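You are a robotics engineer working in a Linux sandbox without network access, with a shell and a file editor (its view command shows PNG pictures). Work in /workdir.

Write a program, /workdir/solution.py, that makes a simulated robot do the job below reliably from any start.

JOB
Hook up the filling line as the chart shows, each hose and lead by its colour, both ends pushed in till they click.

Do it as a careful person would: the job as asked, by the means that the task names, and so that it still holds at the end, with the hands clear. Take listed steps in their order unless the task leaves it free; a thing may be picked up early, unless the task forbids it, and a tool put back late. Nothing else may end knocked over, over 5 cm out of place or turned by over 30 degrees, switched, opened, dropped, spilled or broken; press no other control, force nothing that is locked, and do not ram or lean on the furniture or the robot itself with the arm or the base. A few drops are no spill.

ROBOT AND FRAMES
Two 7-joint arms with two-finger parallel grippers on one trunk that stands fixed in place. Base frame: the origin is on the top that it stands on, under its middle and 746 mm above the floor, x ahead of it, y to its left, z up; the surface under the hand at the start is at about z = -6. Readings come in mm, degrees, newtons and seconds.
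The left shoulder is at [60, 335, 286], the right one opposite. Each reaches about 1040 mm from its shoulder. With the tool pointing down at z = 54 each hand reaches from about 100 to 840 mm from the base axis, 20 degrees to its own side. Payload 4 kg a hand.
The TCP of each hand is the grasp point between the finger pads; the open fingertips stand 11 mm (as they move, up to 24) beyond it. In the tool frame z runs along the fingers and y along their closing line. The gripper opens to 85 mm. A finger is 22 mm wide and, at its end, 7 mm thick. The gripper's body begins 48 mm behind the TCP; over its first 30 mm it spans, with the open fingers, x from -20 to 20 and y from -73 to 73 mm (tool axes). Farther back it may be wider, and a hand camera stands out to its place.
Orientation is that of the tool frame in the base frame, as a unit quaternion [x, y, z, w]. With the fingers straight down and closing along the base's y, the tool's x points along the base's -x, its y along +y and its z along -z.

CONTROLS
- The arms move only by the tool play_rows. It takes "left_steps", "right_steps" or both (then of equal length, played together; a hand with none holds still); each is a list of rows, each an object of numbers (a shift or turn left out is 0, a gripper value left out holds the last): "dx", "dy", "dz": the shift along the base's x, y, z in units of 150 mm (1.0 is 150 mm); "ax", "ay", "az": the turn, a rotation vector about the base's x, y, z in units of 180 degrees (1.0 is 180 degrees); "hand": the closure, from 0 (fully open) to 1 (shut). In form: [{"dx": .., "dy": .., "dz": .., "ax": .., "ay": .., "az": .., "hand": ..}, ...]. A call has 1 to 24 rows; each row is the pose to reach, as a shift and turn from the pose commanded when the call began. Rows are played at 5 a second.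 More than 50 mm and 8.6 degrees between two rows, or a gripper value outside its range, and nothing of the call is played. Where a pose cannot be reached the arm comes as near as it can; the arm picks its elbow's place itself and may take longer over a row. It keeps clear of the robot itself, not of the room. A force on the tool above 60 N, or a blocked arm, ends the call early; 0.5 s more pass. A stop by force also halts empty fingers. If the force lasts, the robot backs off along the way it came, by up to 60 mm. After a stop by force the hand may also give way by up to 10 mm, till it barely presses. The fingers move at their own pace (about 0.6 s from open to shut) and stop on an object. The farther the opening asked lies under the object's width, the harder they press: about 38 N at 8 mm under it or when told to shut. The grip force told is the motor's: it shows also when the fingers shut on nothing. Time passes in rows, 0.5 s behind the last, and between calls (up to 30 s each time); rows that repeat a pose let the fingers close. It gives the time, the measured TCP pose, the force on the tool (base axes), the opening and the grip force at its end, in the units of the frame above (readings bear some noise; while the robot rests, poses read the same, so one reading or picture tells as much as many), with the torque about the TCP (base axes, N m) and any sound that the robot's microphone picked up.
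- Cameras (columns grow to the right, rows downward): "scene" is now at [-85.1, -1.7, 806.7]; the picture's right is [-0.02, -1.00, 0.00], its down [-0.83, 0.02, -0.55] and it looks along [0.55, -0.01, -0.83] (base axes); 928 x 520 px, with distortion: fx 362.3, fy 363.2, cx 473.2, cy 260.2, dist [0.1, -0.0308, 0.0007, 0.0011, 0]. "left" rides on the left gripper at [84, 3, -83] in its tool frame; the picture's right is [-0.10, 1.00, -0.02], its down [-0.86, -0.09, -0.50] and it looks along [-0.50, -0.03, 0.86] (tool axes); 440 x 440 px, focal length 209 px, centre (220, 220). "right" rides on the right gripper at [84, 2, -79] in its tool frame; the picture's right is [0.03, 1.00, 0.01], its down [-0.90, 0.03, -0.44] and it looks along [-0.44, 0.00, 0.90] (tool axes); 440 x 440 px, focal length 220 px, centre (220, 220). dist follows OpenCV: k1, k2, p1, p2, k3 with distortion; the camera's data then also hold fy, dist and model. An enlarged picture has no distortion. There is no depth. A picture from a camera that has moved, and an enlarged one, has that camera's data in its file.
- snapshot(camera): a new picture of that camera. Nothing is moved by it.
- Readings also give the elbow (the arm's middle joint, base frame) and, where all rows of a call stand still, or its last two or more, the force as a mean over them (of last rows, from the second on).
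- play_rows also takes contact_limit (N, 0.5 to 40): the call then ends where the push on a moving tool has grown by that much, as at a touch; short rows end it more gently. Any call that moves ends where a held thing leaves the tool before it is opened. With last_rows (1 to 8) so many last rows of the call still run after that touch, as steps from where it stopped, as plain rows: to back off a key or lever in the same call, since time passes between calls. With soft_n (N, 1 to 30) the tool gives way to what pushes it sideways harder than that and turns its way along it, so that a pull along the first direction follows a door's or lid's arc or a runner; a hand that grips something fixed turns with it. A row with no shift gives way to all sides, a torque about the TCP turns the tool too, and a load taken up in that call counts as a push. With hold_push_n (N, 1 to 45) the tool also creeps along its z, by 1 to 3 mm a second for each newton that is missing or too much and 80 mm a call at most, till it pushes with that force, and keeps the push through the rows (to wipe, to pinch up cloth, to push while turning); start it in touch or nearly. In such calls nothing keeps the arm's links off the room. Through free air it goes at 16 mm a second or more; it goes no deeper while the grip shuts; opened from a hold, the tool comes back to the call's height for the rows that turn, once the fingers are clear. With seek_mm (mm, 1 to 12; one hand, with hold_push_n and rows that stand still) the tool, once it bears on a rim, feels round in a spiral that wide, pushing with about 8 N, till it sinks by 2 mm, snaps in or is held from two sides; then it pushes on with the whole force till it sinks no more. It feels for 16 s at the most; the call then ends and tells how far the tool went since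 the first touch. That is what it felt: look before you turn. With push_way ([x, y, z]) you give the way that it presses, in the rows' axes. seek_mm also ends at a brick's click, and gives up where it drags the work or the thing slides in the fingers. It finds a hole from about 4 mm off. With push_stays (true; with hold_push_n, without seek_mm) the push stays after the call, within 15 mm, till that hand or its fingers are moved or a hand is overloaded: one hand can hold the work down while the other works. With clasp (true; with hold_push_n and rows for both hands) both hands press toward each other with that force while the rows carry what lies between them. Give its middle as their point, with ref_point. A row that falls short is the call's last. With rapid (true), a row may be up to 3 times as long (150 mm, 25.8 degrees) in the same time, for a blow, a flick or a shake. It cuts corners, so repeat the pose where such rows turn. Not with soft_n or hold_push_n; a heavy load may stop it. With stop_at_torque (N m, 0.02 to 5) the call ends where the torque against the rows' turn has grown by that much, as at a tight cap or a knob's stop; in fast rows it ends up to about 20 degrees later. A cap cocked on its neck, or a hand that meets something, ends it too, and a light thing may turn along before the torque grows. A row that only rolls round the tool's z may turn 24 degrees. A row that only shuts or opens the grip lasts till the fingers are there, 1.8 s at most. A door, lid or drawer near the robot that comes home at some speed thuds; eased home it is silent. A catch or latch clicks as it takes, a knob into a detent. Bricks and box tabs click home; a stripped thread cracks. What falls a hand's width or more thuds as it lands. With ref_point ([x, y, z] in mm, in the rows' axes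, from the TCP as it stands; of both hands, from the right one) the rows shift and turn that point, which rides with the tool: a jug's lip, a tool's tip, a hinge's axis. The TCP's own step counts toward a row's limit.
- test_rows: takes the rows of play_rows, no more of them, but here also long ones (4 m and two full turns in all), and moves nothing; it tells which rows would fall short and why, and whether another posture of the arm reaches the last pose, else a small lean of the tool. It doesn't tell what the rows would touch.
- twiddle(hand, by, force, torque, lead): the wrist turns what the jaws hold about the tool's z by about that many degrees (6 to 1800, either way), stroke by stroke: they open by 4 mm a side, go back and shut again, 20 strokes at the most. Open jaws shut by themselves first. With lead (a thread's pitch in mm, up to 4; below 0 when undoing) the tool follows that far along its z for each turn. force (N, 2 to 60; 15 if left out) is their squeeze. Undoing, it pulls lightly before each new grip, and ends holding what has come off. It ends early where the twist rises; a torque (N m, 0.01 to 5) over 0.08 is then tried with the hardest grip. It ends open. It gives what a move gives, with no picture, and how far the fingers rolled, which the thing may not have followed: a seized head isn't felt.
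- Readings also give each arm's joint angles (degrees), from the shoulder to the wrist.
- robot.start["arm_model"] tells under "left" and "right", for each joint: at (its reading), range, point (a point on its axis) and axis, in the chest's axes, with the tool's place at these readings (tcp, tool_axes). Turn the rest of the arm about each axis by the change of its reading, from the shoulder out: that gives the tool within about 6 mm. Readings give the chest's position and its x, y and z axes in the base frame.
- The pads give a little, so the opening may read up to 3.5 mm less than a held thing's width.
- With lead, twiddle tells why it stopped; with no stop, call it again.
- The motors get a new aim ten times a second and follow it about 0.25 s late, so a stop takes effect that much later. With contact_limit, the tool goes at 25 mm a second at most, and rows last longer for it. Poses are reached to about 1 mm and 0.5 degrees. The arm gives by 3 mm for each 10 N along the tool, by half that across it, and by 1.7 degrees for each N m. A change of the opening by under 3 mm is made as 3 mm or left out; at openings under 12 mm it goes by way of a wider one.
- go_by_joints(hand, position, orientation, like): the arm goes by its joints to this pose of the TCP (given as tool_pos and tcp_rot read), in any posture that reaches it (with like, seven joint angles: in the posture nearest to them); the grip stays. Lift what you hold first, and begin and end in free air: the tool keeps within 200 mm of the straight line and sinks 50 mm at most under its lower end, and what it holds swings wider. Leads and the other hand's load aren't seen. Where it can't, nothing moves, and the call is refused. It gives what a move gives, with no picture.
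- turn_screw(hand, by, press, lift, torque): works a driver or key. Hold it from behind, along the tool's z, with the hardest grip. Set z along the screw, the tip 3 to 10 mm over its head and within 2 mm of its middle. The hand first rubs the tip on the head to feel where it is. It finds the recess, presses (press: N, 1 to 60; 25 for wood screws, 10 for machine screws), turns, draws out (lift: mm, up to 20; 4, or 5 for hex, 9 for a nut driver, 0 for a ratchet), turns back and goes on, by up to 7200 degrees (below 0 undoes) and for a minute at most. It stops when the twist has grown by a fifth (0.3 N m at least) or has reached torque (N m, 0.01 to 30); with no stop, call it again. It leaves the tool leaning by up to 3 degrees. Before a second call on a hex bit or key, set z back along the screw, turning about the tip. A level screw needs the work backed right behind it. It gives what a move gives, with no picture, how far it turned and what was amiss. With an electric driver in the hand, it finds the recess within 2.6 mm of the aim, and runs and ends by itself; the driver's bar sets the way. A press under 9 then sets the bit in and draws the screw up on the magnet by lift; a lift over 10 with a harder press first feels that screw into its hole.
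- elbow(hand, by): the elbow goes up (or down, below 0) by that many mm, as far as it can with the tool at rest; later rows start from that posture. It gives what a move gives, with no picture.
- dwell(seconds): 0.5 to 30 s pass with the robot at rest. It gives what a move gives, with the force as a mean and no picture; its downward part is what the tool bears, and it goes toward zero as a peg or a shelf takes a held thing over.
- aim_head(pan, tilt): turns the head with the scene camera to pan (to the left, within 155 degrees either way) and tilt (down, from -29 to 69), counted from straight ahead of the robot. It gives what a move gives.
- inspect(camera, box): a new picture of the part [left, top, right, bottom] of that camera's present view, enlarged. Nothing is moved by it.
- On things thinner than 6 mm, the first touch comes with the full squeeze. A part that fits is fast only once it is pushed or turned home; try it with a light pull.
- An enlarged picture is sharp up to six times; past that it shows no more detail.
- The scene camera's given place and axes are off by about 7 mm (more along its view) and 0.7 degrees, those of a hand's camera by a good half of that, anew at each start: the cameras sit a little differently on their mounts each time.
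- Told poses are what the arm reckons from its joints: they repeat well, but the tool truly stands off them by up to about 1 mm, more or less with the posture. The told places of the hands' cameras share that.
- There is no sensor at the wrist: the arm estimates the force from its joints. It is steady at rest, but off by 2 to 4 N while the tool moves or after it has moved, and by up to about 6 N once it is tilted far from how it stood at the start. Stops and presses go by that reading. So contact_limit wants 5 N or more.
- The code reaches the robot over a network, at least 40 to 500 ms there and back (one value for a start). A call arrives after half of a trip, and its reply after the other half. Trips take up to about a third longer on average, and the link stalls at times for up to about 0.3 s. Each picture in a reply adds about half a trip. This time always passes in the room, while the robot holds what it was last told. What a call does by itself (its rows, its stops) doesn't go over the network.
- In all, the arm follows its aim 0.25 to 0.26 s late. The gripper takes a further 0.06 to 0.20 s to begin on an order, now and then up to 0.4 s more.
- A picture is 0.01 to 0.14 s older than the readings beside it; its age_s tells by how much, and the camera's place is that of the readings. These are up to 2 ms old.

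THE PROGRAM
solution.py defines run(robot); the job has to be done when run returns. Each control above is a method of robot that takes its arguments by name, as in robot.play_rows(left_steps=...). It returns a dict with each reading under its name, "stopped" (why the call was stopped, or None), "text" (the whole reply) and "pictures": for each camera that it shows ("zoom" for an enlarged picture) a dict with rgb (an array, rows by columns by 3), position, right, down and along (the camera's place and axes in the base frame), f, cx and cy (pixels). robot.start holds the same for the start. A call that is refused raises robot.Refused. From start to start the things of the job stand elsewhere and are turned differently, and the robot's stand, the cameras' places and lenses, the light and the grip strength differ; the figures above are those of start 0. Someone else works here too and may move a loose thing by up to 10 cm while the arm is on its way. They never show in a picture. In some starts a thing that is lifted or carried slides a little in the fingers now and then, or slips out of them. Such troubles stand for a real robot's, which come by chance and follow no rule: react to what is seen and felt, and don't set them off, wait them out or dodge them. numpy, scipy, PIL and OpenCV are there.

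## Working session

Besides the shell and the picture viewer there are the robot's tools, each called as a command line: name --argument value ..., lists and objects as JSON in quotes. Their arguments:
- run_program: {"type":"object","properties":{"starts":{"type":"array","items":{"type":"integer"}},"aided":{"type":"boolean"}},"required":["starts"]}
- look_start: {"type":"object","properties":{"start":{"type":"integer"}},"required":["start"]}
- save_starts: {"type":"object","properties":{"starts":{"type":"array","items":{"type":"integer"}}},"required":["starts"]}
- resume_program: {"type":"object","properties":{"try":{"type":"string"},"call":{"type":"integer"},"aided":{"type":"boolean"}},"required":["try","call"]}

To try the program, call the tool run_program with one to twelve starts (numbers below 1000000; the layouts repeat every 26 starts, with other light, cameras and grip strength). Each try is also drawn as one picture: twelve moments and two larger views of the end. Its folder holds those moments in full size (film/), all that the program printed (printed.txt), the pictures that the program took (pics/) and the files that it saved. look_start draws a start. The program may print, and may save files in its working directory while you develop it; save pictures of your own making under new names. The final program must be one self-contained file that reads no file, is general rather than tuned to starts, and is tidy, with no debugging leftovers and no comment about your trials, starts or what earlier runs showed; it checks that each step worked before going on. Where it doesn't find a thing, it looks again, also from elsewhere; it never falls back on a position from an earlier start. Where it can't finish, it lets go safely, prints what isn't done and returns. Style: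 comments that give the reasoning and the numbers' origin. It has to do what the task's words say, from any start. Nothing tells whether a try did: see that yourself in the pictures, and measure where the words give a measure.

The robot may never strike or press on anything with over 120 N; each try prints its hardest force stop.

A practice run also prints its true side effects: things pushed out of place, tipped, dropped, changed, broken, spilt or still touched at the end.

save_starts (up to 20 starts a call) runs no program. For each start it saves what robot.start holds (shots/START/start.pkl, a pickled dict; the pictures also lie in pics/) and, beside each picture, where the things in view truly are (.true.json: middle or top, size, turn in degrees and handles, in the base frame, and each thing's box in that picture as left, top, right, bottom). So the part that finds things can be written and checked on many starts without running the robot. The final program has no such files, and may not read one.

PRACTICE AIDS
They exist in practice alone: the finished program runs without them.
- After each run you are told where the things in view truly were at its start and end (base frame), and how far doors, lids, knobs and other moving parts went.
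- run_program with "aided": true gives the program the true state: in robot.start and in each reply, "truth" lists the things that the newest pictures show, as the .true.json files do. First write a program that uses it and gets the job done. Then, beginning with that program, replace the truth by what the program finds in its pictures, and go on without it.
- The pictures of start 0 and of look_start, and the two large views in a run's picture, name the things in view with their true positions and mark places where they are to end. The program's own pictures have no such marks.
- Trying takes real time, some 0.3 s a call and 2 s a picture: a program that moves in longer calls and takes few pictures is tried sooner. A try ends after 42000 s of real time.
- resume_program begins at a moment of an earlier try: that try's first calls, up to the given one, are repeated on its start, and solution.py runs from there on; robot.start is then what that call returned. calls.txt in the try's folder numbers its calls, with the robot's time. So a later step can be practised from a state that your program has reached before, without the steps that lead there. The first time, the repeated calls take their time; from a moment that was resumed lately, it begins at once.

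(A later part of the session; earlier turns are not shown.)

run_program --starts '[6013,6021,6022,6024,6026,6027,6028,6029,6030,6031,6006,6020]'

```text
start 6013: the program ran to its end; ended at 973 s after 544 calls; force stops 0; side effects: none; picture: runs/041_start6013/film.png
truly, at the start (base frame, mm): red hose middle [319.0, 266.0, 3.0]; red coupler middle [287.0, 381.0, 7.0], turned 12.0 degrees; red coupler middle [347.0, 149.0, 7.0], turned -167.0 degrees; yellow hose middle [240.0, 202.0, 3.0]; yellow coupler middle [209.0, 313.0, 7.0], turned -162.0 degrees; yellow coupler middle [278.0, 93.0, 7.0], turned 21.0 degrees; blue hose middle [182.0, 69.0, 3.0]; blue coupler middle [94.0, 219.0, 7.0], turned -139.0 degrees; blue coupler middle [223.0, -104.0, 7.0], turned 8.0 degrees; green hose middle [152.0, -209.0, 3.0]; green coupler middle [67.0, -50.0, 7.0], turned -150.0 degrees; green coupler middle [216.0, -375.0, 7.0], turned 16.0 degrees; white lead middle [285.0, -264.0, 1.0]; white plug middle [296.0, -70.0, 5.0], turned 163.0 degrees; white plug middle [271.0, -452.0, 6.0], turned -38.0 degrees; black lead middle [204.0, -247.0, 1.0]
truly, at the end (base frame, mm): red hose middle [325.0, 202.0, 43.0]; red coupler middle [388.0, 259.0, 45.0], turned -100.0 degrees; red coupler middle [389.0, 159.0, 45.0], turned -81.0 degrees; yellow hose middle [325.0, 80.0, 39.0]; yellow coupler middle [389.0, 109.0, 45.0], turned -94.0 degrees; yellow coupler middle [389.0, 39.0, 44.0], turned -89.0 degrees; blue hose middle [308.0, -116.0, 29.0]; blue coupler middle [389.0, -6.0, 44.0], turned 24.0 degrees; blue coupler middle [389.0, -216.0, 44.0], turned -91.0 degrees; green hose middle [307.0, -152.0, 32.0]; green coupler middle [389.0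, -51.0, 44.0], turned -89.0 degrees; green coupler middle [389.0, -261.0, 44.0], turned -93.0 degrees; white lead middle [305.0, -220.0, 20.0]; white plug middle [390.0, -101.0, 44.0], turned 89.0 degrees; white plug middle [390.0, -331.0, 44.0], turned 175.0 degrees; black lead middle [298.0, -270.0, 30.0]
All twelve ends are home as the chart shows.

start 6021: the program ran to its end; ended at 1242 s after 670 calls; force stops 0; side effects: none; picture: runs/041_start6021/film.png
truly, at the start (base frame, mm): red hose middle [467.0, 159.0, 0.0]; red coupler middle [465.0, 279.0, 3.0], turned 4.0 degrees; red coupler middle [454.0, 40.0, 3.0], turned 168.0 degrees; yellow hose middle [418.0, 205.0, 0.0]; yellow coupler middle [424.0, 319.0, 3.0], turned 173.0 degrees; yellow coupler middle [420.0, 91.0, 3.0], turned 1.0 degrees; blue hose middle [269.0, 187.0, -1.0]; blue coupler middle [304.0, 364.0, 3.0], turned -14.0 degrees; blue coupler middle [232.0, 11.0, 3.0], turned -5.0 degrees; green hose middle [193.0, -269.0, -1.0]; green coupler middle [193.0, -92.0, 3.0], turned -171.0 degrees; white lead middle [268.0, -120.0, -2.0]; white plug middle [346.0, 58.0, 2.0], turned 154.0 degrees; white plug middle [239.0, -308.0, 2.0], turned 4.0 degrees; black lead middle [285.0, -222.0, -3.0]; black plug middle [346.0, -23.0, 2.0], turned 166.0 degrees
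truly, at the end (base frame, mm): red hose middle [443.0, 202.0, 37.0]; red coupler middle [512.0, 248.0, 41.0], turned -96.0 degrees; red coupler middle [503.0, 148.0, 41.0], turned -95.0 degrees; yellow hose middle [432.0, 77.0, 39.0]; yellow coupler middle [499.0, 98.0, 41.0], turned 169.0 degrees; yellow coupler middle [492.0, 29.0, 41.0], turned -94.0 degrees; blue hose middle [397.0, -119.0, 28.0]; blue coupler middle [488.0, -16.0, 41.0], turned -94.0 degrees; blue coupler middle [469.0, -225.0, 41.0], turned -170.0 degrees; green hose middle [393.0, -153.0, 31.0]; green coupler middle [484.0, -61.0, 41.0], turned 78.0 degrees; green coupler middle [465.0, -270.0, 41.0], turned -102.0 degrees; white lead middle [383.0, -222.0, 24.0]; white plug middle [480.0, -111.0, 41.0], turned 86.0 degrees; white plug middle [459.0, -340.0, 41.0], turned 85.0 degrees; black lead middle [376.0, -272.0, 17.0]
Trying again, since the fingers did not get beside the red plug.
Trying again, since a finger came down on something beside the yellow cord.
Trying again, since the fingers did not close on the yellow cord alone.
Trying again, since the red plug is not where it was seen.
Trying again, since the red plug is not where it was seen.
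All twelve ends are home as the chart shows.

start 6022: the program ran to its end; ended at 998 s after 513 calls; force stops 0; side effects: none; picture: runs/041_start6022/film.png
truly, at the start (base frame, mm): red hose middle [450.0, 179.0, 4.0]; red coupler middle [452.0, 299.0, 7.0], turned 180.0 degrees; red coupler middle [458.0, 60.0, 7.0], turned 3.0 degrees; yellow hose middle [431.0, 274.0, 4.0]; yellow coupler middle [484.0, 375.0, 6.0], turned 152.0 degrees; yellow coupler middle [383.0, 170.0, 7.0], turned -31.0 degrees; blue hose middle [248.0, 189.0, 3.0]; blue coupler middle [214.0, 365.0, 7.0], turned 15.0 degrees; blue coupler middle [260.0, 9.0, 7.0], turned -1.0 degrees; green hose middle [191.0, -229.0, 3.0]; green coupler middle [132.0, -61.0, 7.0], turned -149.0 degrees; green coupler middle [198.0, -405.0, 7.0], turned -6.0 degrees; white lead middle [427.0, -296.0, 2.0]; white plug middle [387.0, -130.0, 5.0], turned 42.0 degrees; white plug middle [374.0, -473.0, 6.0], turned -179.0 degrees; black lead middle [307.0, -274.0, 2.0]
truly, at the end (base frame, mm): red hose middle [416.0, 172.0, 40.0]; red coupler middle [483.0, 225.0, 45.0], turned 87.0 degrees; red coupler middle [478.0, 125.0, 45.0], turned -84.0 degrees; yellow hose middle [410.0, 51.0, 40.0]; yellow coupler middle [475.0, 75.0, 44.0], turned -93.0 degrees; yellow coupler middle [472.0, 5.0, 44.0], turned -93.0 degrees; blue hose middle [382.0, -146.0, 32.0]; blue coupler middle [470.0, -40.0, 45.0], turned -91.0 degrees; blue coupler middle [459.0, -250.0, 44.0], turned 101.0 degrees; green hose middle [380.0, -181.0, 36.0]; green coupler middle [467.0, -85.0, 44.0], turned 87.0 degrees; green coupler middle [457.0, -295.0, 45.0], turned 84.0 degrees; white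 lead middle [373.0, -245.0, 23.0]; white plug middle [466.0, -135.0, 44.0], turned -92.0 degrees; white plug middle [454.0, -365.0, 44.0], turned -95.0 degrees; black lead middle [368.0, -298.0, 23.0]
All twelve ends are home as the chart shows.

start 6024: the program ran to its end; ended at 961 s after 509 calls; force stops 0; side effects: none; picture: runs/041_start6024/film.png
truly, at the start (base frame, mm): red hose middle [369.0, -42.0, 4.0]; red coupler middle [386.0, 77.0, 7.0], turned -12.0 degrees; red coupler middle [356.0, -162.0, 7.0], turned 172.0 degrees; yellow hose middle [273.0, 123.0, 4.0]; yellow coupler middle [280.0, 237.0, 7.0], turned 173.0 degrees; yellow coupler middle [273.0, 8.0, 7.0], turned 0.0 degrees; blue hose middle [82.0, -63.0, 3.0]; blue coupler middle [73.0, 109.0, 7.0], turned -16.0 degrees; blue coupler middle [181.0, -196.0, 7.0], turned -126.0 degrees; green hose middle [164.0, -352.0, 3.0]; green coupler middle [221.0, -186.0, 7.0], turned -27.0 degrees; white lead middle [347.0, -283.0, 2.0]; white plug middle [321.0, -94.0, 6.0], turned -158.0 degrees; white plug middle [416.0, -450.0, 6.0], turned 45.0 degrees; black lead middle [367.0, -458.0, 2.0]; black plug middle [274.0, -279.0, 6.0], turned -152.0 degrees
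truly, at the end (base frame, mm): red hose middle [362.0, 103.0, 42.0]; red coupler middle [420.0, 166.0, 45.0], turned -90.0 degrees; red coupler middle [430.0, 66.0, 46.0], turned -77.0 degrees; yellow hose middle [375.0, -18.0, 40.0]; yellow coupler middle [436.0, 16.0, 45.0], turned -90.0 degrees; yellow coupler middle [443.0, -53.0, 45.0], turned 107.0 degrees; blue hose middle [378.0, -216.0, 36.0]; blue coupler middle [448.0, -98.0, 45.0], turned 99.0 degrees; blue coupler middle [470.0, -307.0, 45.0], turned 95.0 degrees; green hose middle [382.0, -251.0, 32.0]; green coupler middle [453.0, -143.0, 45.0], turned -74.0 degrees; green coupler middle [475.0, -352.0, 45.0], turned 97.0 degrees; white lead middle [387.0, -322.0, 23.0]; white plug middle [459.0, -192.0, 45.0], turned -82.0 degrees; white plug middle [483.0, -421.0, 45.0], turned 111.0 degrees; black lead middle [388.0, -372.0, 22.0]
All twelve ends are home as the chart shows.

start 6026: the program ran to its end; ended at 948 s after 528 calls; force stops 0; side effects: none; picture: runs/041_start6026/film.png
truly, at the start (base frame, mm): red hose middle [344.0, 88.0, -4.0]; red coupler middle [377.0, 203.0, -1.0], turned 164.0 degrees; red coupler middle [316.0, -27.0, -1.0], turned -14.0 degrees; yellow hose middle [244.0, 212.0, -4.0]; yellow coupler middle [299.0, 312.0, -1.0], turned -33.0 degrees; yellow coupler middle [202.0, 105.0, -1.0], turned 162.0 degrees; blue hose middle [98.0, 23.0, -5.0]; blue coupler middle [147.0, 197.0, -1.0], turned -17.0 degrees; blue coupler middle [44.0, -149.0, -1.0], turned 159.0 degrees; green hose middle [189.0, -375.0, -5.0]; green coupler middle [149.0, -203.0, -1.0], turned -152.0 degrees; white lead middle [330.0, -185.0, -6.0]; white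 plug middle [231.0, -24.0, -2.0], turned 33.0 degrees; white plug middle [356.0, -373.0, -2.0], turned -11.0 degrees; black lead middle [256.0, -200.0, -6.0]; black plug middle [197.0, 1.0, -2.0], turned 16.0 degrees
truly, at the end (base frame, mm): red hose middle [339.0, 153.0, 33.0]; red coupler middle [405.0, 207.0, 37.0], turned 87.0 degrees; red coupler middle [400.0, 107.0, 37.0], turned 68.0 degrees; yellow hose middle [332.0, 31.0, 32.0]; yellow coupler middle [398.0, 57.0, 37.0], turned -88.0 degrees; yellow coupler middle [395.0, -13.0, 37.0], turned -83.0 degrees; blue hose middle [305.0, -164.0, 27.0]; blue coupler middle [393.0, -58.0, 37.0], turned -24.0 degrees; blue coupler middle [383.0, -268.0, 37.0], turned -92.0 degrees; green hose middle [305.0, -199.0, 24.0]; green coupler middle [391.0, -103.0, 37.0], turned -91.0 degrees; green coupler middle [381.0, -313.0, 37.0], turned -92.0 degrees; white lead middle [297.0, -270.0, 17.0]; white plug middle [390.0, -153.0, 37.0], turned 14.0 degrees; white plug middle [378.0, -383.0, 37.0], turned 90.0 degrees; black lead middle [292.0, -319.0, 15.0]
All twelve ends are home as the chart shows.

start 6027: the program ran to its end; ended at 875 s after 500 calls; force stops 0; side effects: none; picture: runs/041_start6027/film.png
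truly, at the start (base frame, mm): red hose middle [444.0, 109.0, 3.0]; red coupler middle [434.0, 228.0, 6.0], turned -175.0 degrees; red coupler middle [459.0, -8.0, 6.0], turned 3.0 degrees; yellow hose middle [256.0, 228.0, 3.0]; yellow coupler middle [206.0, 331.0, 6.0], turned 30.0 degrees; yellow coupler middle [287.0, 119.0, 6.0], turned -168.0 degrees; blue hose middle [329.0, 230.0, 2.0]; blue coupler middle [258.0, 395.0, 6.0], turned -157.0 degrees; blue coupler middle [398.0, 65.0, 6.0], turned 18.0 degrees; green hose middle [140.0, -248.0, 2.0]; green coupler middle [169.0, -89.0, 6.0], turned -35.0 degrees; green coupler middle [218.0, -400.0, 6.0], turned -132.0 degrees; white lead middle [425.0, -303.0, 4.0]; white plug middle [392.0, -119.0, 5.0], turned -7.0 degrees; white plug middle [466.0, -488.0, 5.0], turned -166.0 degrees; black lead middle [403.0, -252.0, 1.0]
truly, at the end (base frame, mm): red hose middle [402.0, 174.0, 41.0]; red coupler middle [460.0, 238.0, 44.0], turned 97.0 degrees; red coupler middle [469.0, 138.0, 45.0], turned 83.0 degrees; yellow hose middle [413.0, 55.0, 39.0]; yellow coupler middle [474.0, 89.0, 44.0], turned -86.0 degrees; yellow coupler middle [481.0, 19.0, 44.0], turned -84.0 degrees; blue hose middle [416.0, -146.0, 31.0]; blue coupler middle [485.0, -26.0, 44.0], turned 137.0 degrees; blue coupler middle [505.0, -235.0, 44.0], turned 97.0 degrees; green hose middle [417.0, -179.0, 35.0]; green coupler middle [489.0, -71.0, 44.0], turned -83.0 degrees; green coupler middle [509.0, -280.0, 44.0], turned 90.0 degrees; white lead middle [422.0, -239.0, 24.0]; white plug middle [495.0, -120.0, 44.0], turned -84.0 degrees; white plug middle [516.0, -349.0, 44.0], turned -86.0 degrees; black lead middle [426.0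, -292.0, 23.0]
All twelve ends are home as the chart shows.

start 6028: the program ran to its end; ended at 1080 s after 527 calls; force stops 0; side effects: none; picture: runs/041_start6028/film.png
truly, at the start (base frame, mm): red hose middle [420.0, 117.0, -2.0]; red coupler middle [438.0, 236.0, 2.0], turned -12.0 degrees; red coupler middle [416.0, -2.0, 2.0], turned -180.0 degrees; yellow hose middle [333.0, 177.0, -1.0]; yellow coupler middle [364.0, 288.0, 2.0], turned -13.0 degrees; yellow coupler middle [284.0, 74.0, 1.0], turned 154.0 degrees; blue hose middle [231.0, 295.0, -2.0]; blue coupler middle [240.0, 475.0, 2.0], turned -10.0 degrees; blue coupler middle [260.0, 120.0, 2.0], turned 15.0 degrees; green hose middle [262.0, -258.0, -2.0]; green coupler middle [164.0, -118.0, 2.0], turned -126.0 degrees; green coupler middle [261.0, -423.0, 2.0], turned -23.0 degrees; white lead middle [303.0, -152.0, -2.0]; white plug middle [387.0, 4.0, 0.0], turned 122.0 degrees; white plug middle [357.0, -316.0, 0.0], turned 45.0 degrees; black lead middle [295.0, -259.0, -4.0]
truly, at the end (base frame, mm): red hose middle [412.0, 225.0, 34.0]; red coupler middle [477.0, 280.0, 39.0], turned 90.0 degrees; red coupler middle [476.0, 180.0, 39.0], turned -90.0 degrees; yellow hose middle [410.0, 103.0, 35.0]; yellow coupler middle [475.0, 130.0, 39.0], turned -91.0 degrees; yellow coupler middle [474.0, 60.0, 39.0], turned -91.0 degrees; blue hose middle [389.0, -95.0, 30.0]; blue coupler middle [473.0, 15.0, 40.0], turned -96.0 degrees; blue coupler middle [469.0, -195.0, 39.0], turned 99.0 degrees; green hose middle [389.0, -129.0, 27.0]; green coupler middle [472.0, -30.0, 39.0], turned 87.0 degrees; green coupler middle [469.0, -240.0, 39.0], turned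 -98.0 degrees; white lead middle [384.0, -200.0, 19.0]; white plug middle [471.0, -80.0, 39.0], turned -90.0 degrees; white plug middle [469.0, -310.0, 39.0], turned 90.0 degrees; black lead middle [380.0, -249.0, 18.0]
Trying again, since a finger came down on something beside the red cord.
All twelve ends are home as the chart shows.

start 6029: the program ran to its end; ended at 1168 s after 620 calls; force stops 0; side effects: none; picture: runs/041_start6029/film.png
truly, at the start (base frame, mm): red hose middle [284.0, 209.0, -5.0]; red coupler middle [246.0, 322.0, -2.0], turned 12.0 degrees; red coupler middle [348.0, 109.0, -2.0], turned 35.0 degrees; yellow hose middle [383.0, 174.0, -5.0]; yellow coupler middle [363.0, 287.0, -2.0], turned 11.0 degrees; yellow coupler middle [401.0, 61.0, -2.0], turned -175.0 degrees; blue hose middle [216.0, 189.0, -5.0]; blue coupler middle [181.0, 358.0, -2.0], turned -155.0 degrees; blue coupler middle [171.0, 20.0, -2.0], turned -33.0 degrees; green hose middle [273.0, -390.0, -5.0]; green coupler middle [219.0, -219.0, -2.0], turned -153.0 degrees; green coupler middle [276.0, -565.0, -2.0], turned -8.0 degrees; white lead middle [406.0, -367.0, -7.0]; white plug middle [402.0, -172.0, -3.0], turned 175.0 degrees; white plug middle [422.0, -559.0, -3.0], turned -14.0 degrees; black lead middle [198.0, -250.0, -7.0]
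truly, at the end (base frame, mm): red hose middle [373.0, 187.0, 33.0]; red coupler middle [438.0, 243.0, 37.0], turned -103.0 degrees; red coupler middle [437.0, 143.0, 36.0], turned 26.0 degrees; yellow hose middle [371.0, 65.0, 33.0]; yellow coupler middle [436.0, 93.0, 37.0], turned -104.0 degrees; yellow coupler middle [435.0, 23.0, 36.0], turned 89.0 degrees; blue hose middle [350.0, -132.0, 26.0]; blue coupler middle [434.0, -22.0, 36.0], turned -96.0 degrees; blue coupler middle [431.0, -232.0, 36.0], turned 37.0 degrees; green hose middle [351.0, -165.0, 21.0]; green coupler middle [433.0, -67.0, 36.0], turned 28.0 degrees; green coupler middle [430.0, -277.0, 36.0], turned -94.0 degrees; white lead middle [347.0, -235.0, 14.0]; white plug middle [434.0, -117.0, 36.0], turned 88.0 degrees; white plug middle [430.0, -347.0, 36.0], turned 89.0 degrees; black lead middle [341.0, -289.0, 17.0]
Trying again, since the black plug is not where it was seen.
Trying again, since the black plug is not where it was seen.
All twelve ends are home as the chart shows.

start 6030: the program ran to its end; ended at 849 s after 497 calls; force stops 0; side effects: none; picture: runs/041_start6030/film.png
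truly, at the start (base frame, mm): red hose middle [416.0, 100.0, -3.0]; red coupler middle [446.0, 216.0, 0.0], turned 164.0 degrees; red coupler middle [390.0, -17.0, 0.0], turned 166.0 degrees; yellow hose middle [308.0, 76.0, -3.0]; yellow coupler middle [308.0, 191.0, 0.0], turned 179.0 degrees; yellow coupler middle [322.0, -38.0, 0.0], turned -169.0 degrees; blue hose middle [225.0, 66.0, -4.0]; blue coupler middle [233.0, 245.0, 0.0], turned -12.0 degrees; blue coupler middle [258.0, -109.0, 0.0], turned -163.0 degrees; green hose middle [208.0, -293.0, -4.0]; green coupler middle [207.0, -113.0, 0.0], turned -177.0 degrees; white lead middle [395.0, -379.0, -4.0]; white plug middle [311.0, -219.0, -1.0], turned 51.0 degrees; white plug middle [455.0, -554.0, -1.0], turned -137.0 degrees; black lead middle [388.0, -349.0, -5.0]; black plug middle [463.0, -153.0, -1.0], turned -27.0 degrees
truly, at the end (base frame, mm): red hose middle [428.0, 110.0, 34.0]; red coupler middle [492.0, 167.0, 38.0], turned -86.0 degrees; red coupler middle [493.0, 67.0, 38.0], turned -86.0 degrees; yellow hose middle [430.0, -12.0, 33.0]; yellow coupler middle [494.0, 17.0, 38.0], turned -91.0 degrees; yellow coupler middle [495.0, -54.0, 38.0], turned -119.0 degrees; blue hose middle [415.0, -210.0, 25.0]; blue coupler middle [495.0, -98.0, 38.0], turned 90.0 degrees; blue coupler middle [498.0, -308.0, 38.0], turned 91.0 degrees; green hose middle [415.0, -245.0, 29.0]; green coupler middle [496.0, -143.0, 38.0], turned 83.0 degrees; green coupler middle [498.0, -353.0, 38.0], turned 88.0 degrees; white lead middle [412.0, -313.0, 17.0]; white plug middle [497.0, -193.0, 38.0], turned -89.0 degrees; white plug middle [500.0, -423.0, 38.0], turned -90.0 degrees; black lead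 middle [408.0, -366.0, 17.0]
All twelve ends are home as the chart shows.

start 6031: the program ran to its end; ended at 984 s after 575 calls; force stops 0; side effects: none; picture: runs/041_start6031/film.png
truly, at the start (base frame, mm): red hose middle [356.0, 97.0, -2.0]; red coupler middle [365.0, 217.0, 2.0], turned 171.0 degrees; red coupler middle [356.0, -23.0, 2.0], turned -179.0 degrees; yellow hose middle [300.0, 201.0, -2.0]; yellow coupler middle [333.0, 310.0, 2.0], turned 160.0 degrees; yellow coupler middle [275.0, 89.0, 2.0], turned -11.0 degrees; blue hose middle [190.0, 87.0, -2.0]; blue coupler middle [221.0, 262.0, 2.0], turned 175.0 degrees; blue coupler middle [142.0, -86.0, 2.0], turned -17.0 degrees; green hose middle [296.0, -403.0, -1.0]; green coupler middle [210.0, -244.0, 2.0], turned 32.0 degrees; green coupler middle [373.0, -565.0, 2.0], turned -154.0 degrees; white lead middle [418.0, -318.0, -4.0]; white plug middle [407.0, -129.0, 0.0], turned -161.0 degrees; white plug middle [381.0, -508.0, 0.0], turned -11.0 degrees; black lead middle [308.0, -355.0, -4.0]
truly, at the end (base frame, mm): red hose middle [391.0, 155.0, 35.0]; red coupler middle [456.0, 210.0, 39.0], turned 90.0 degrees; red coupler middle [455.0, 110.0, 40.0], turned -87.0 degrees; yellow hose middle [390.0, 32.0, 35.0]; yellow coupler middle [455.0, 60.0, 39.0], turned 79.0 degrees; yellow coupler middle [454.0, -10.0, 40.0], turned 83.0 degrees; blue hose middle [370.0, -165.0, 29.0]; blue coupler middle [453.0, -55.0, 40.0], turned -95.0 degrees; blue coupler middle [451.0, -265.0, 39.0], turned -128.0 degrees; green hose middle [371.0, -199.0, 21.0]; green coupler middle [452.0, -101.0, 39.0], turned -75.0 degrees; green coupler middle [450.0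, -310.0, 39.0], turned -91.0 degrees; white lead middle [366.0, -268.0, 19.0]; white plug middle [453.0, -150.0, 39.0], turned 89.0 degrees; white plug middle [450.0, -380.0, 39.0], turned 90.0 degrees; black lead middle [360.0, -319.0, 21.0]
Trying again, since the hand met something over the black cord.
Trying again, since the hand met something over the black cord.
All twelve ends are home as the chart shows.

start 6006: the program ran to its end; ended at 1166 s after 613 calls; force stops 0; side effects: none; picture: runs/041_start6006/film.png
truly, at the start (base frame, mm): red hose middle [627.0, -101.0, -1.0]; red coupler middle [745.0, -89.0, 2.0], turned 101.0 degrees; red coupler middle [507.0, -100.0, 2.0], turned -93.0 degrees; yellow hose middle [769.0, 14.0, -1.0]; yellow coupler middle [884.0, 20.0, 2.0], turned -85.0 degrees; yellow coupler middle [654.0, 9.0, 2.0], turned 91.0 degrees; blue hose middle [735.0, 45.0, 1.0]; blue coupler middle [903.0, 66.0, 2.0], turned -71.0 degrees; blue coupler middle [574.0, 111.0, 2.0], turned 49.0 degrees; green hose middle [315.0, 116.0, -2.0]; green coupler middle [484.0, 58.0, 2.0], turned -115.0 degrees; green coupler middle [140.0, 158.0, 2.0], turned 77.0 degrees; white lead middle [387.0, 29.0, -3.0]; white plug middle [567.0, 60.0, 1.0], turned 129.0 degrees; white plug middle [202.0, 3.0, 1.0], turned -66.0 degrees; black lead middle [416.0, -95.0, -3.0]
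truly, at the end (base frame, mm): red hose middle [767.0, -54.0, 35.0]; red coupler middle [826.0, -115.0, 40.0], turned 180.0 degrees; red coupler middle [727.0, -121.0, 40.0], turned -177.0 degrees; yellow hose middle [644.0, -61.0, 36.0]; yellow coupler middle [677.0, -123.0, 41.0], turned 172.0 degrees; yellow coupler middle [607.0, -127.0, 40.0], turned 178.0 degrees; blue hose middle [447.0, -55.0, 27.0]; blue coupler middle [562.0, -130.0, 40.0], turned -176.0 degrees; blue coupler middle [353.0, -141.0, 40.0], turned 14.0 degrees; green hose middle [413.0, -56.0, 31.0]; green coupler middle [517.0, -132.0, 40.0], turned -177.0 degrees; green coupler middle [308.0, -144.0, 40.0], turned -179.0 degrees; white lead middle [346.0, -56.0, 18.0]; white plug middle [468.0, -136.0, 40.0], turned -3.0 degrees; white plug middle [238.0, -149.0, 40.0], turned -174.0 degrees; black lead middle [282.0, -59.0, 15.0]
Trying again, since the fingers did not get beside the red plug.
Trying again, since something is in the way before URN OUT.
All twelve ends are home as the chart shows.

start 6020: the program ran to its end; ended at 1006 s after 628 calls; force stops 0; side effects: none; picture: runs/041_start6020/film.png
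truly, at the start (base frame, mm): red hose middle [730.0, -39.0, -4.0]; red coupler middle [849.0, -51.0, -1.0], turned 88.0 degrees; red coupler middle [613.0, -13.0, -1.0], turned -106.0 degrees; yellow hose middle [777.0, 93.0, -4.0]; yellow coupler middle [891.0, 80.0, -1.0], turned -92.0 degrees; yellow coupler middle [667.0, 122.0, -1.0], turned 74.0 degrees; blue hose middle [751.0, 201.0, -5.0]; blue coupler middle [899.0, 127.0, -1.0], turned -142.0 degrees; blue coupler middle [606.0, 148.0, -1.0], turned 137.0 degrees; green hose middle [332.0, 161.0, -5.0]; green coupler middle [482.0, 249.0, -1.0], turned 136.0 degrees; green coupler middle [165.0, 161.0, -1.0], turned -109.0 degrees; white lead middle [284.0, 47.0, -5.0]; white plug middle [466.0, -12.0, -2.0], turned -120.0 degrees; white plug middle [109.0, 11.0, -2.0], turned 127.0 degrees; black lead middle [242.0, -23.0, -6.0]
truly, at the end (base frame, mm): red hose middle [760.0, -45.0, 35.0]; red coupler middle [820.0, -104.0, 39.0], turned 15.0 degrees; red coupler middle [722.0, -113.0, 37.0], turned 12.0 degrees; yellow hose middle [639.0, -52.0, 34.0]; yellow coupler middle [671.0, -115.0, 38.0], turned 165.0 degrees; yellow coupler middle [602.0, -119.0, 37.0], turned -179.0 degrees; blue hose middle [442.0, -45.0, 28.0]; blue coupler middle [557.0, -121.0, 37.0], turned -178.0 degrees; blue coupler middle [347.0, -132.0, 37.0], turned -178.0 degrees; green hose middle [408.0, -47.0, 24.0]; green coupler middle [512.0, -123.0, 37.0], turned -4.0 degrees; green coupler middle [302.0, -134.0, 37.0], turned 13.0 degrees; white lead middle [337.0, -47.0, 16.0]; white plug middle [462.0, -127.0, 37.0], turned -177.0 degrees; white plug middle [232.0, -138.0, 37.0], turned -178.0 degrees; black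 lead middle [282.0, -45.0, 16.0]
All twelve ends are home as the chart shows.
```

```bash
cd /workdir && ls runs | tail -15 && grep -n -B2 -A14 "URN OUT" runs/041_start6020/log.txt | cut -c1-220 | head -120
```

```text
040_start6021
040_start6023
040_start6025
041_start6006
041_start6013
041_start6020
041_start6021
041_start6022
041_start6024
041_start6026
041_start6027
041_start6028
041_start6029
041_start6030
041_start6031
1-NEXT red [(36, [-133.0, -229.0], 'right'), (28, [-76.0, 27.0], 'left')] call 40
2-  lying red [858.9 -50.8   1.4] h-2.3 r-0.2 2.2 1.0
3:  HOOK left URN OUT swing -85 at [-66.  42.   8.] h85 lean 30 roll 0 endroll 30 open 28 slide 0 cost 13.9 to [-120.    0.]
4-  lying red [858.9 -50.9   0.3] h-2.3 r0.0 1.1 1.0
5-  took left gap 16.4 grip 42.0 off [-0.11 -0.11 -0.05]
6-  held [-0.   0.1  0. ] h0.3 r-0.1 0.91
7-  hole [-0.   -0.24  0.14]
8-  push cap 70 [-0.1  1.1] -15.0:0 -11.7:-3 -10.2:0 -9.3:3 -9.3:5 -8.8:8 -8.3:11 -5.7:10 -5.6:12 -5.5:14 -5.2:17 -5.3:20 -4.8:20 -4.2:23 -4.2:24 -3.7:24+5 -0.7:19+10 -0.7:22+10 3.9:18+15 [-2.5  3.1]
9-  disc [ 0.   0.6 -0.8] 0.73
10-  standout [ 1.1 -0.4 -0. ] h0.9 r-0.1 0.56
11-  disc [-0.   0.2 -0.4] 0.77
12-  standout [ 1.5 -0.9 -0.1] h-0.5 r-0.3 0.5
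13:  JUDGE URN OUT False
14-  rise left [-23. -12.  65.] [ -2.  47. 100.]
15:  AGAIN right URN OUT at [-29.  -0.  46.] h0 lean 10 roll 30 endroll 30 open 26 slide 0 cost 8.0 to [-19.  -0.]
16-  disc [ 0.  -0.4  0.2] 0.83
17-  standout [-1.5 -0.1 -0.1] h1.2 r-0.8 0.67
18-  push cap 47 [-0.  -0.2] -2.9:0 -2.9:4 -2.9:6 -2.8:9 -3.0:10 -2.9:13 -2.9:15 -2.9:17 -2.9:20 -2.9:24 -2.9:26 -2.8:26+5 -2.8:25+10 -2.7:25+15 -2.6:24+20 -2.3:25+25 [-0.9 -0.3]
19-  disc [-0.   0.2 -0.4] 0.83
20-  standout [-0.1  0.1 -0. ] h1.0 r-0.3 0.55
21:  JUDGE URN OUT True
22-  rise right [-46. -10.  62.] [ -1.  24. 100.]
23-NEXT red [(20, [-234.0, -128.0], None)] call 116
24-  lying red [697.8 100.7   0.3] h140.7 r-9.5 1.1 1.0
25-  HOOK left FILTER IN swing 132 at [-226. -113.    8.] h-132 lean 5 roll 0 endroll 15 open 22 slide -38 cost 19.9 to [ -70. -100.]
26-  lying red [699.5  99.    1.8] h140.7 r-10.9 2.6 0.99
27-  lying red [697.4 100.1  -0.6] h140.0 r-11.8 0.2 0.72
28-  took left gap 16.4 grip 41.7 off [-0.19 -0.67 -0.09]
29-  held [-0.9  0.3  0.7] h-0.4 r1.6 0.97
30-  hole [-0.    0.02 -0.13]
31-  push cap 39 [0.3 0.6] -15.0:0 -12.0:-2 -10.3:3 -10.3:6 -9.5:8 -7.4:7 -6.6:11 -6.6:14 -6.1:17 -6.0:19 -4.8:22 -2.7:22 -0.8:20! [-0.2  0.5]
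32-  disc [0.  0.  0.4] 0.86
33-  standout [-0.3 -0.2  0.5] h0.1 r1.2 1.0
34-  JUDGE FILTER IN True
35-  rise left [ -17. -105.   63.] [ -3.  53. 100.]
--
167-  disc [-0.  -0.2  0.2] 0.89
168-  standout [-1.6  1.3 -0.6] h1.6 r-2.6 0.74
169:  JUDGE URN OUT True
170-  disc [-0.  -0.2 -0.2] 0.89
171-  standout [-0.3 -0.4  0.3] h0.3 r0.7 0.99
172-  JUDGE FILTER IN True
173-  disc [-0.  -1.   2.6] 0.89
174-  standout [-3.   0.5 -0.5] h-0.1 r-2.1 1.0
175-  JUDGE FILTER OUT False
176-  disc [-0.  -0.6  0.8] 0.88
177-  standout [ 0.  -0.1  0.1] h-0.4 r0.1 1.0
178-  JUDGE PUMP IN True
179-  disc [-0.  -0.6  0.2] 0.89
180-  standout [0.  0.  0.1] h-0.4 r0.0 1.0
181-  JUDGE PUMP A True
182-  disc [ 0.  -0.4  1. ] 0.88
183-  standout [-0.2 -0.2  0.2] h0.6 r0.3 1.0
--
211-  disc [-0.   0.8 -1. ] 0.89
212-  standout [-0.9  0.3 -0.6] h2.7 r-2.8 0.73
213:  JUDGE URN OUT True
214-  disc [0.  0.  0.2] 0.9
215-  standout [-0.2 -0.3  0.5] h-0.1 r1.5 0.98
216-  JUDGE FILTER IN True
217-  disc [-0.   0.2  0.4] 0.9
218-  standout [ 0.4 -0.1  0.1] h0.5 r0.0 1.0
219-  JUDGE FILTER OUT True
220-  disc [-0.   0.2  1. ] 0.89
221-  standout [ 0.  -0.1  0.2] h0.2 r0.5 1.0
222-  JUDGE PUMP IN True
223-  disc [ 0.  -0.4  0.8] 0.9
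224-  standout [0.1 0.1 0.2] h-0.4 r0.2 1.0
225-  JUDGE PUMP A True
226-  disc [ 0.  -0.4  0.6] 0.9
227-  standout [-0.1 -0.1  0.2] h0.5 r0.7 1.0
```

```bash
cd /workdir && wc -l src/*.py && grep -n "def \|^class " src/k_job.py src/j_plug.py
```

```text
   107 src/a_head.py
    55 src/b_view.py
    78 src/c_line.py
   468 src/d_kin.py
   157 src/e_survey.py
    45 src/f_chart.py
   144 src/g_cords.py
   200 src/h_fit.py
   174 src/i_move.py
   128 src/j_plug.py
   426 src/k_job.py
  1982 total
src/k_job.py:3:class Job:
src/k_job.py:4:    def __init__(self, robot):
src/k_job.py:21:    def park(self, but=None):
src/k_job.py:26:    def look_at(self, target, distance, headings=range(0, 360, 45), leans=(-15, 5, 25, 45)):
src/k_job.py:44:    def find_devices(self):
src/k_job.py:66:    def find_wiring(self):
src/k_job.py:79:    def open_sockets(self, colour):
src/k_job.py:82:    def map_of(self, views, slack=2.0):
src/k_job.py:85:    def take_in(self, bench):
src/k_job.py:97:    def overview(self):
src/k_job.py:108:    def search(self, colour):
src/k_job.py:124:    def visits(self, seen):
src/k_job.py:128:    def is_real(self, seen):
src/k_job.py:132:    def anchor(self, colour):
src/k_job.py:137:    def destination(self, seen):
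src/k_job.py:147:    def in_bow(self, colour, point):
src/k_job.py:153:    def fences_in(self, colour, seen):
src/k_job.py:157:    def traps(self, seen):
src/k_job.py:162:    def next_colour(self):
src/k_job.py:169:        def cost(colour):
src/k_job.py:178:    def hookup_move(self, bench, seen):
src/k_job.py:184:    def other_end(self, seen):
src/k_job.py:194:    def next_plug(self):
src/k_job.py:214:    def go_over(self, move):
src/k_job.py:219:    def examine(self, seen, move):
src/k_job.py:242:    def take(self, move, seen):
src/k_job.py:276:    def tow_move(self, bench, seen, traps):
src/k_job.py:281:    def tow(self, seen, move):
src/k_job.py:290:    def hook_up(self, seen, move):
src/k_job.py:310:    def judge(self, arm, colour, k, force):
src/k_job.py:325:    def colour_of(self, k):
src/k_job.py:328:    def push_again(self, k):
src/k_job.py:350:    def check_sockets(self, numbers):
src/k_job.py:357:    def clear_hands(self):
src/k_job.py:371:    def work_on_next_plug(self):
src/k_job.py:387:    def unfinished(self):
src/k_job.py:390:    def work(self):
src/k_job.py:417:def run(robot):
src/j_plug.py:3:def slide_along(arm, colour, hold, plug):
src/j_plug.py:19:def approach(arm, home, axis, distance):
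src/j_plug.py:32:def push(arm, home, axis, overrun, mouth=np.inf):
src/j_plug.py:44:    def ahead(step):
src/j_plug.py:77:def lined_up(tool, plug, socket):
src/j_plug.py:83:def insert(arm, colour, k, socket, held):
src/j_plug.py:115:def press_home(arm, colour, socket, grip):
```

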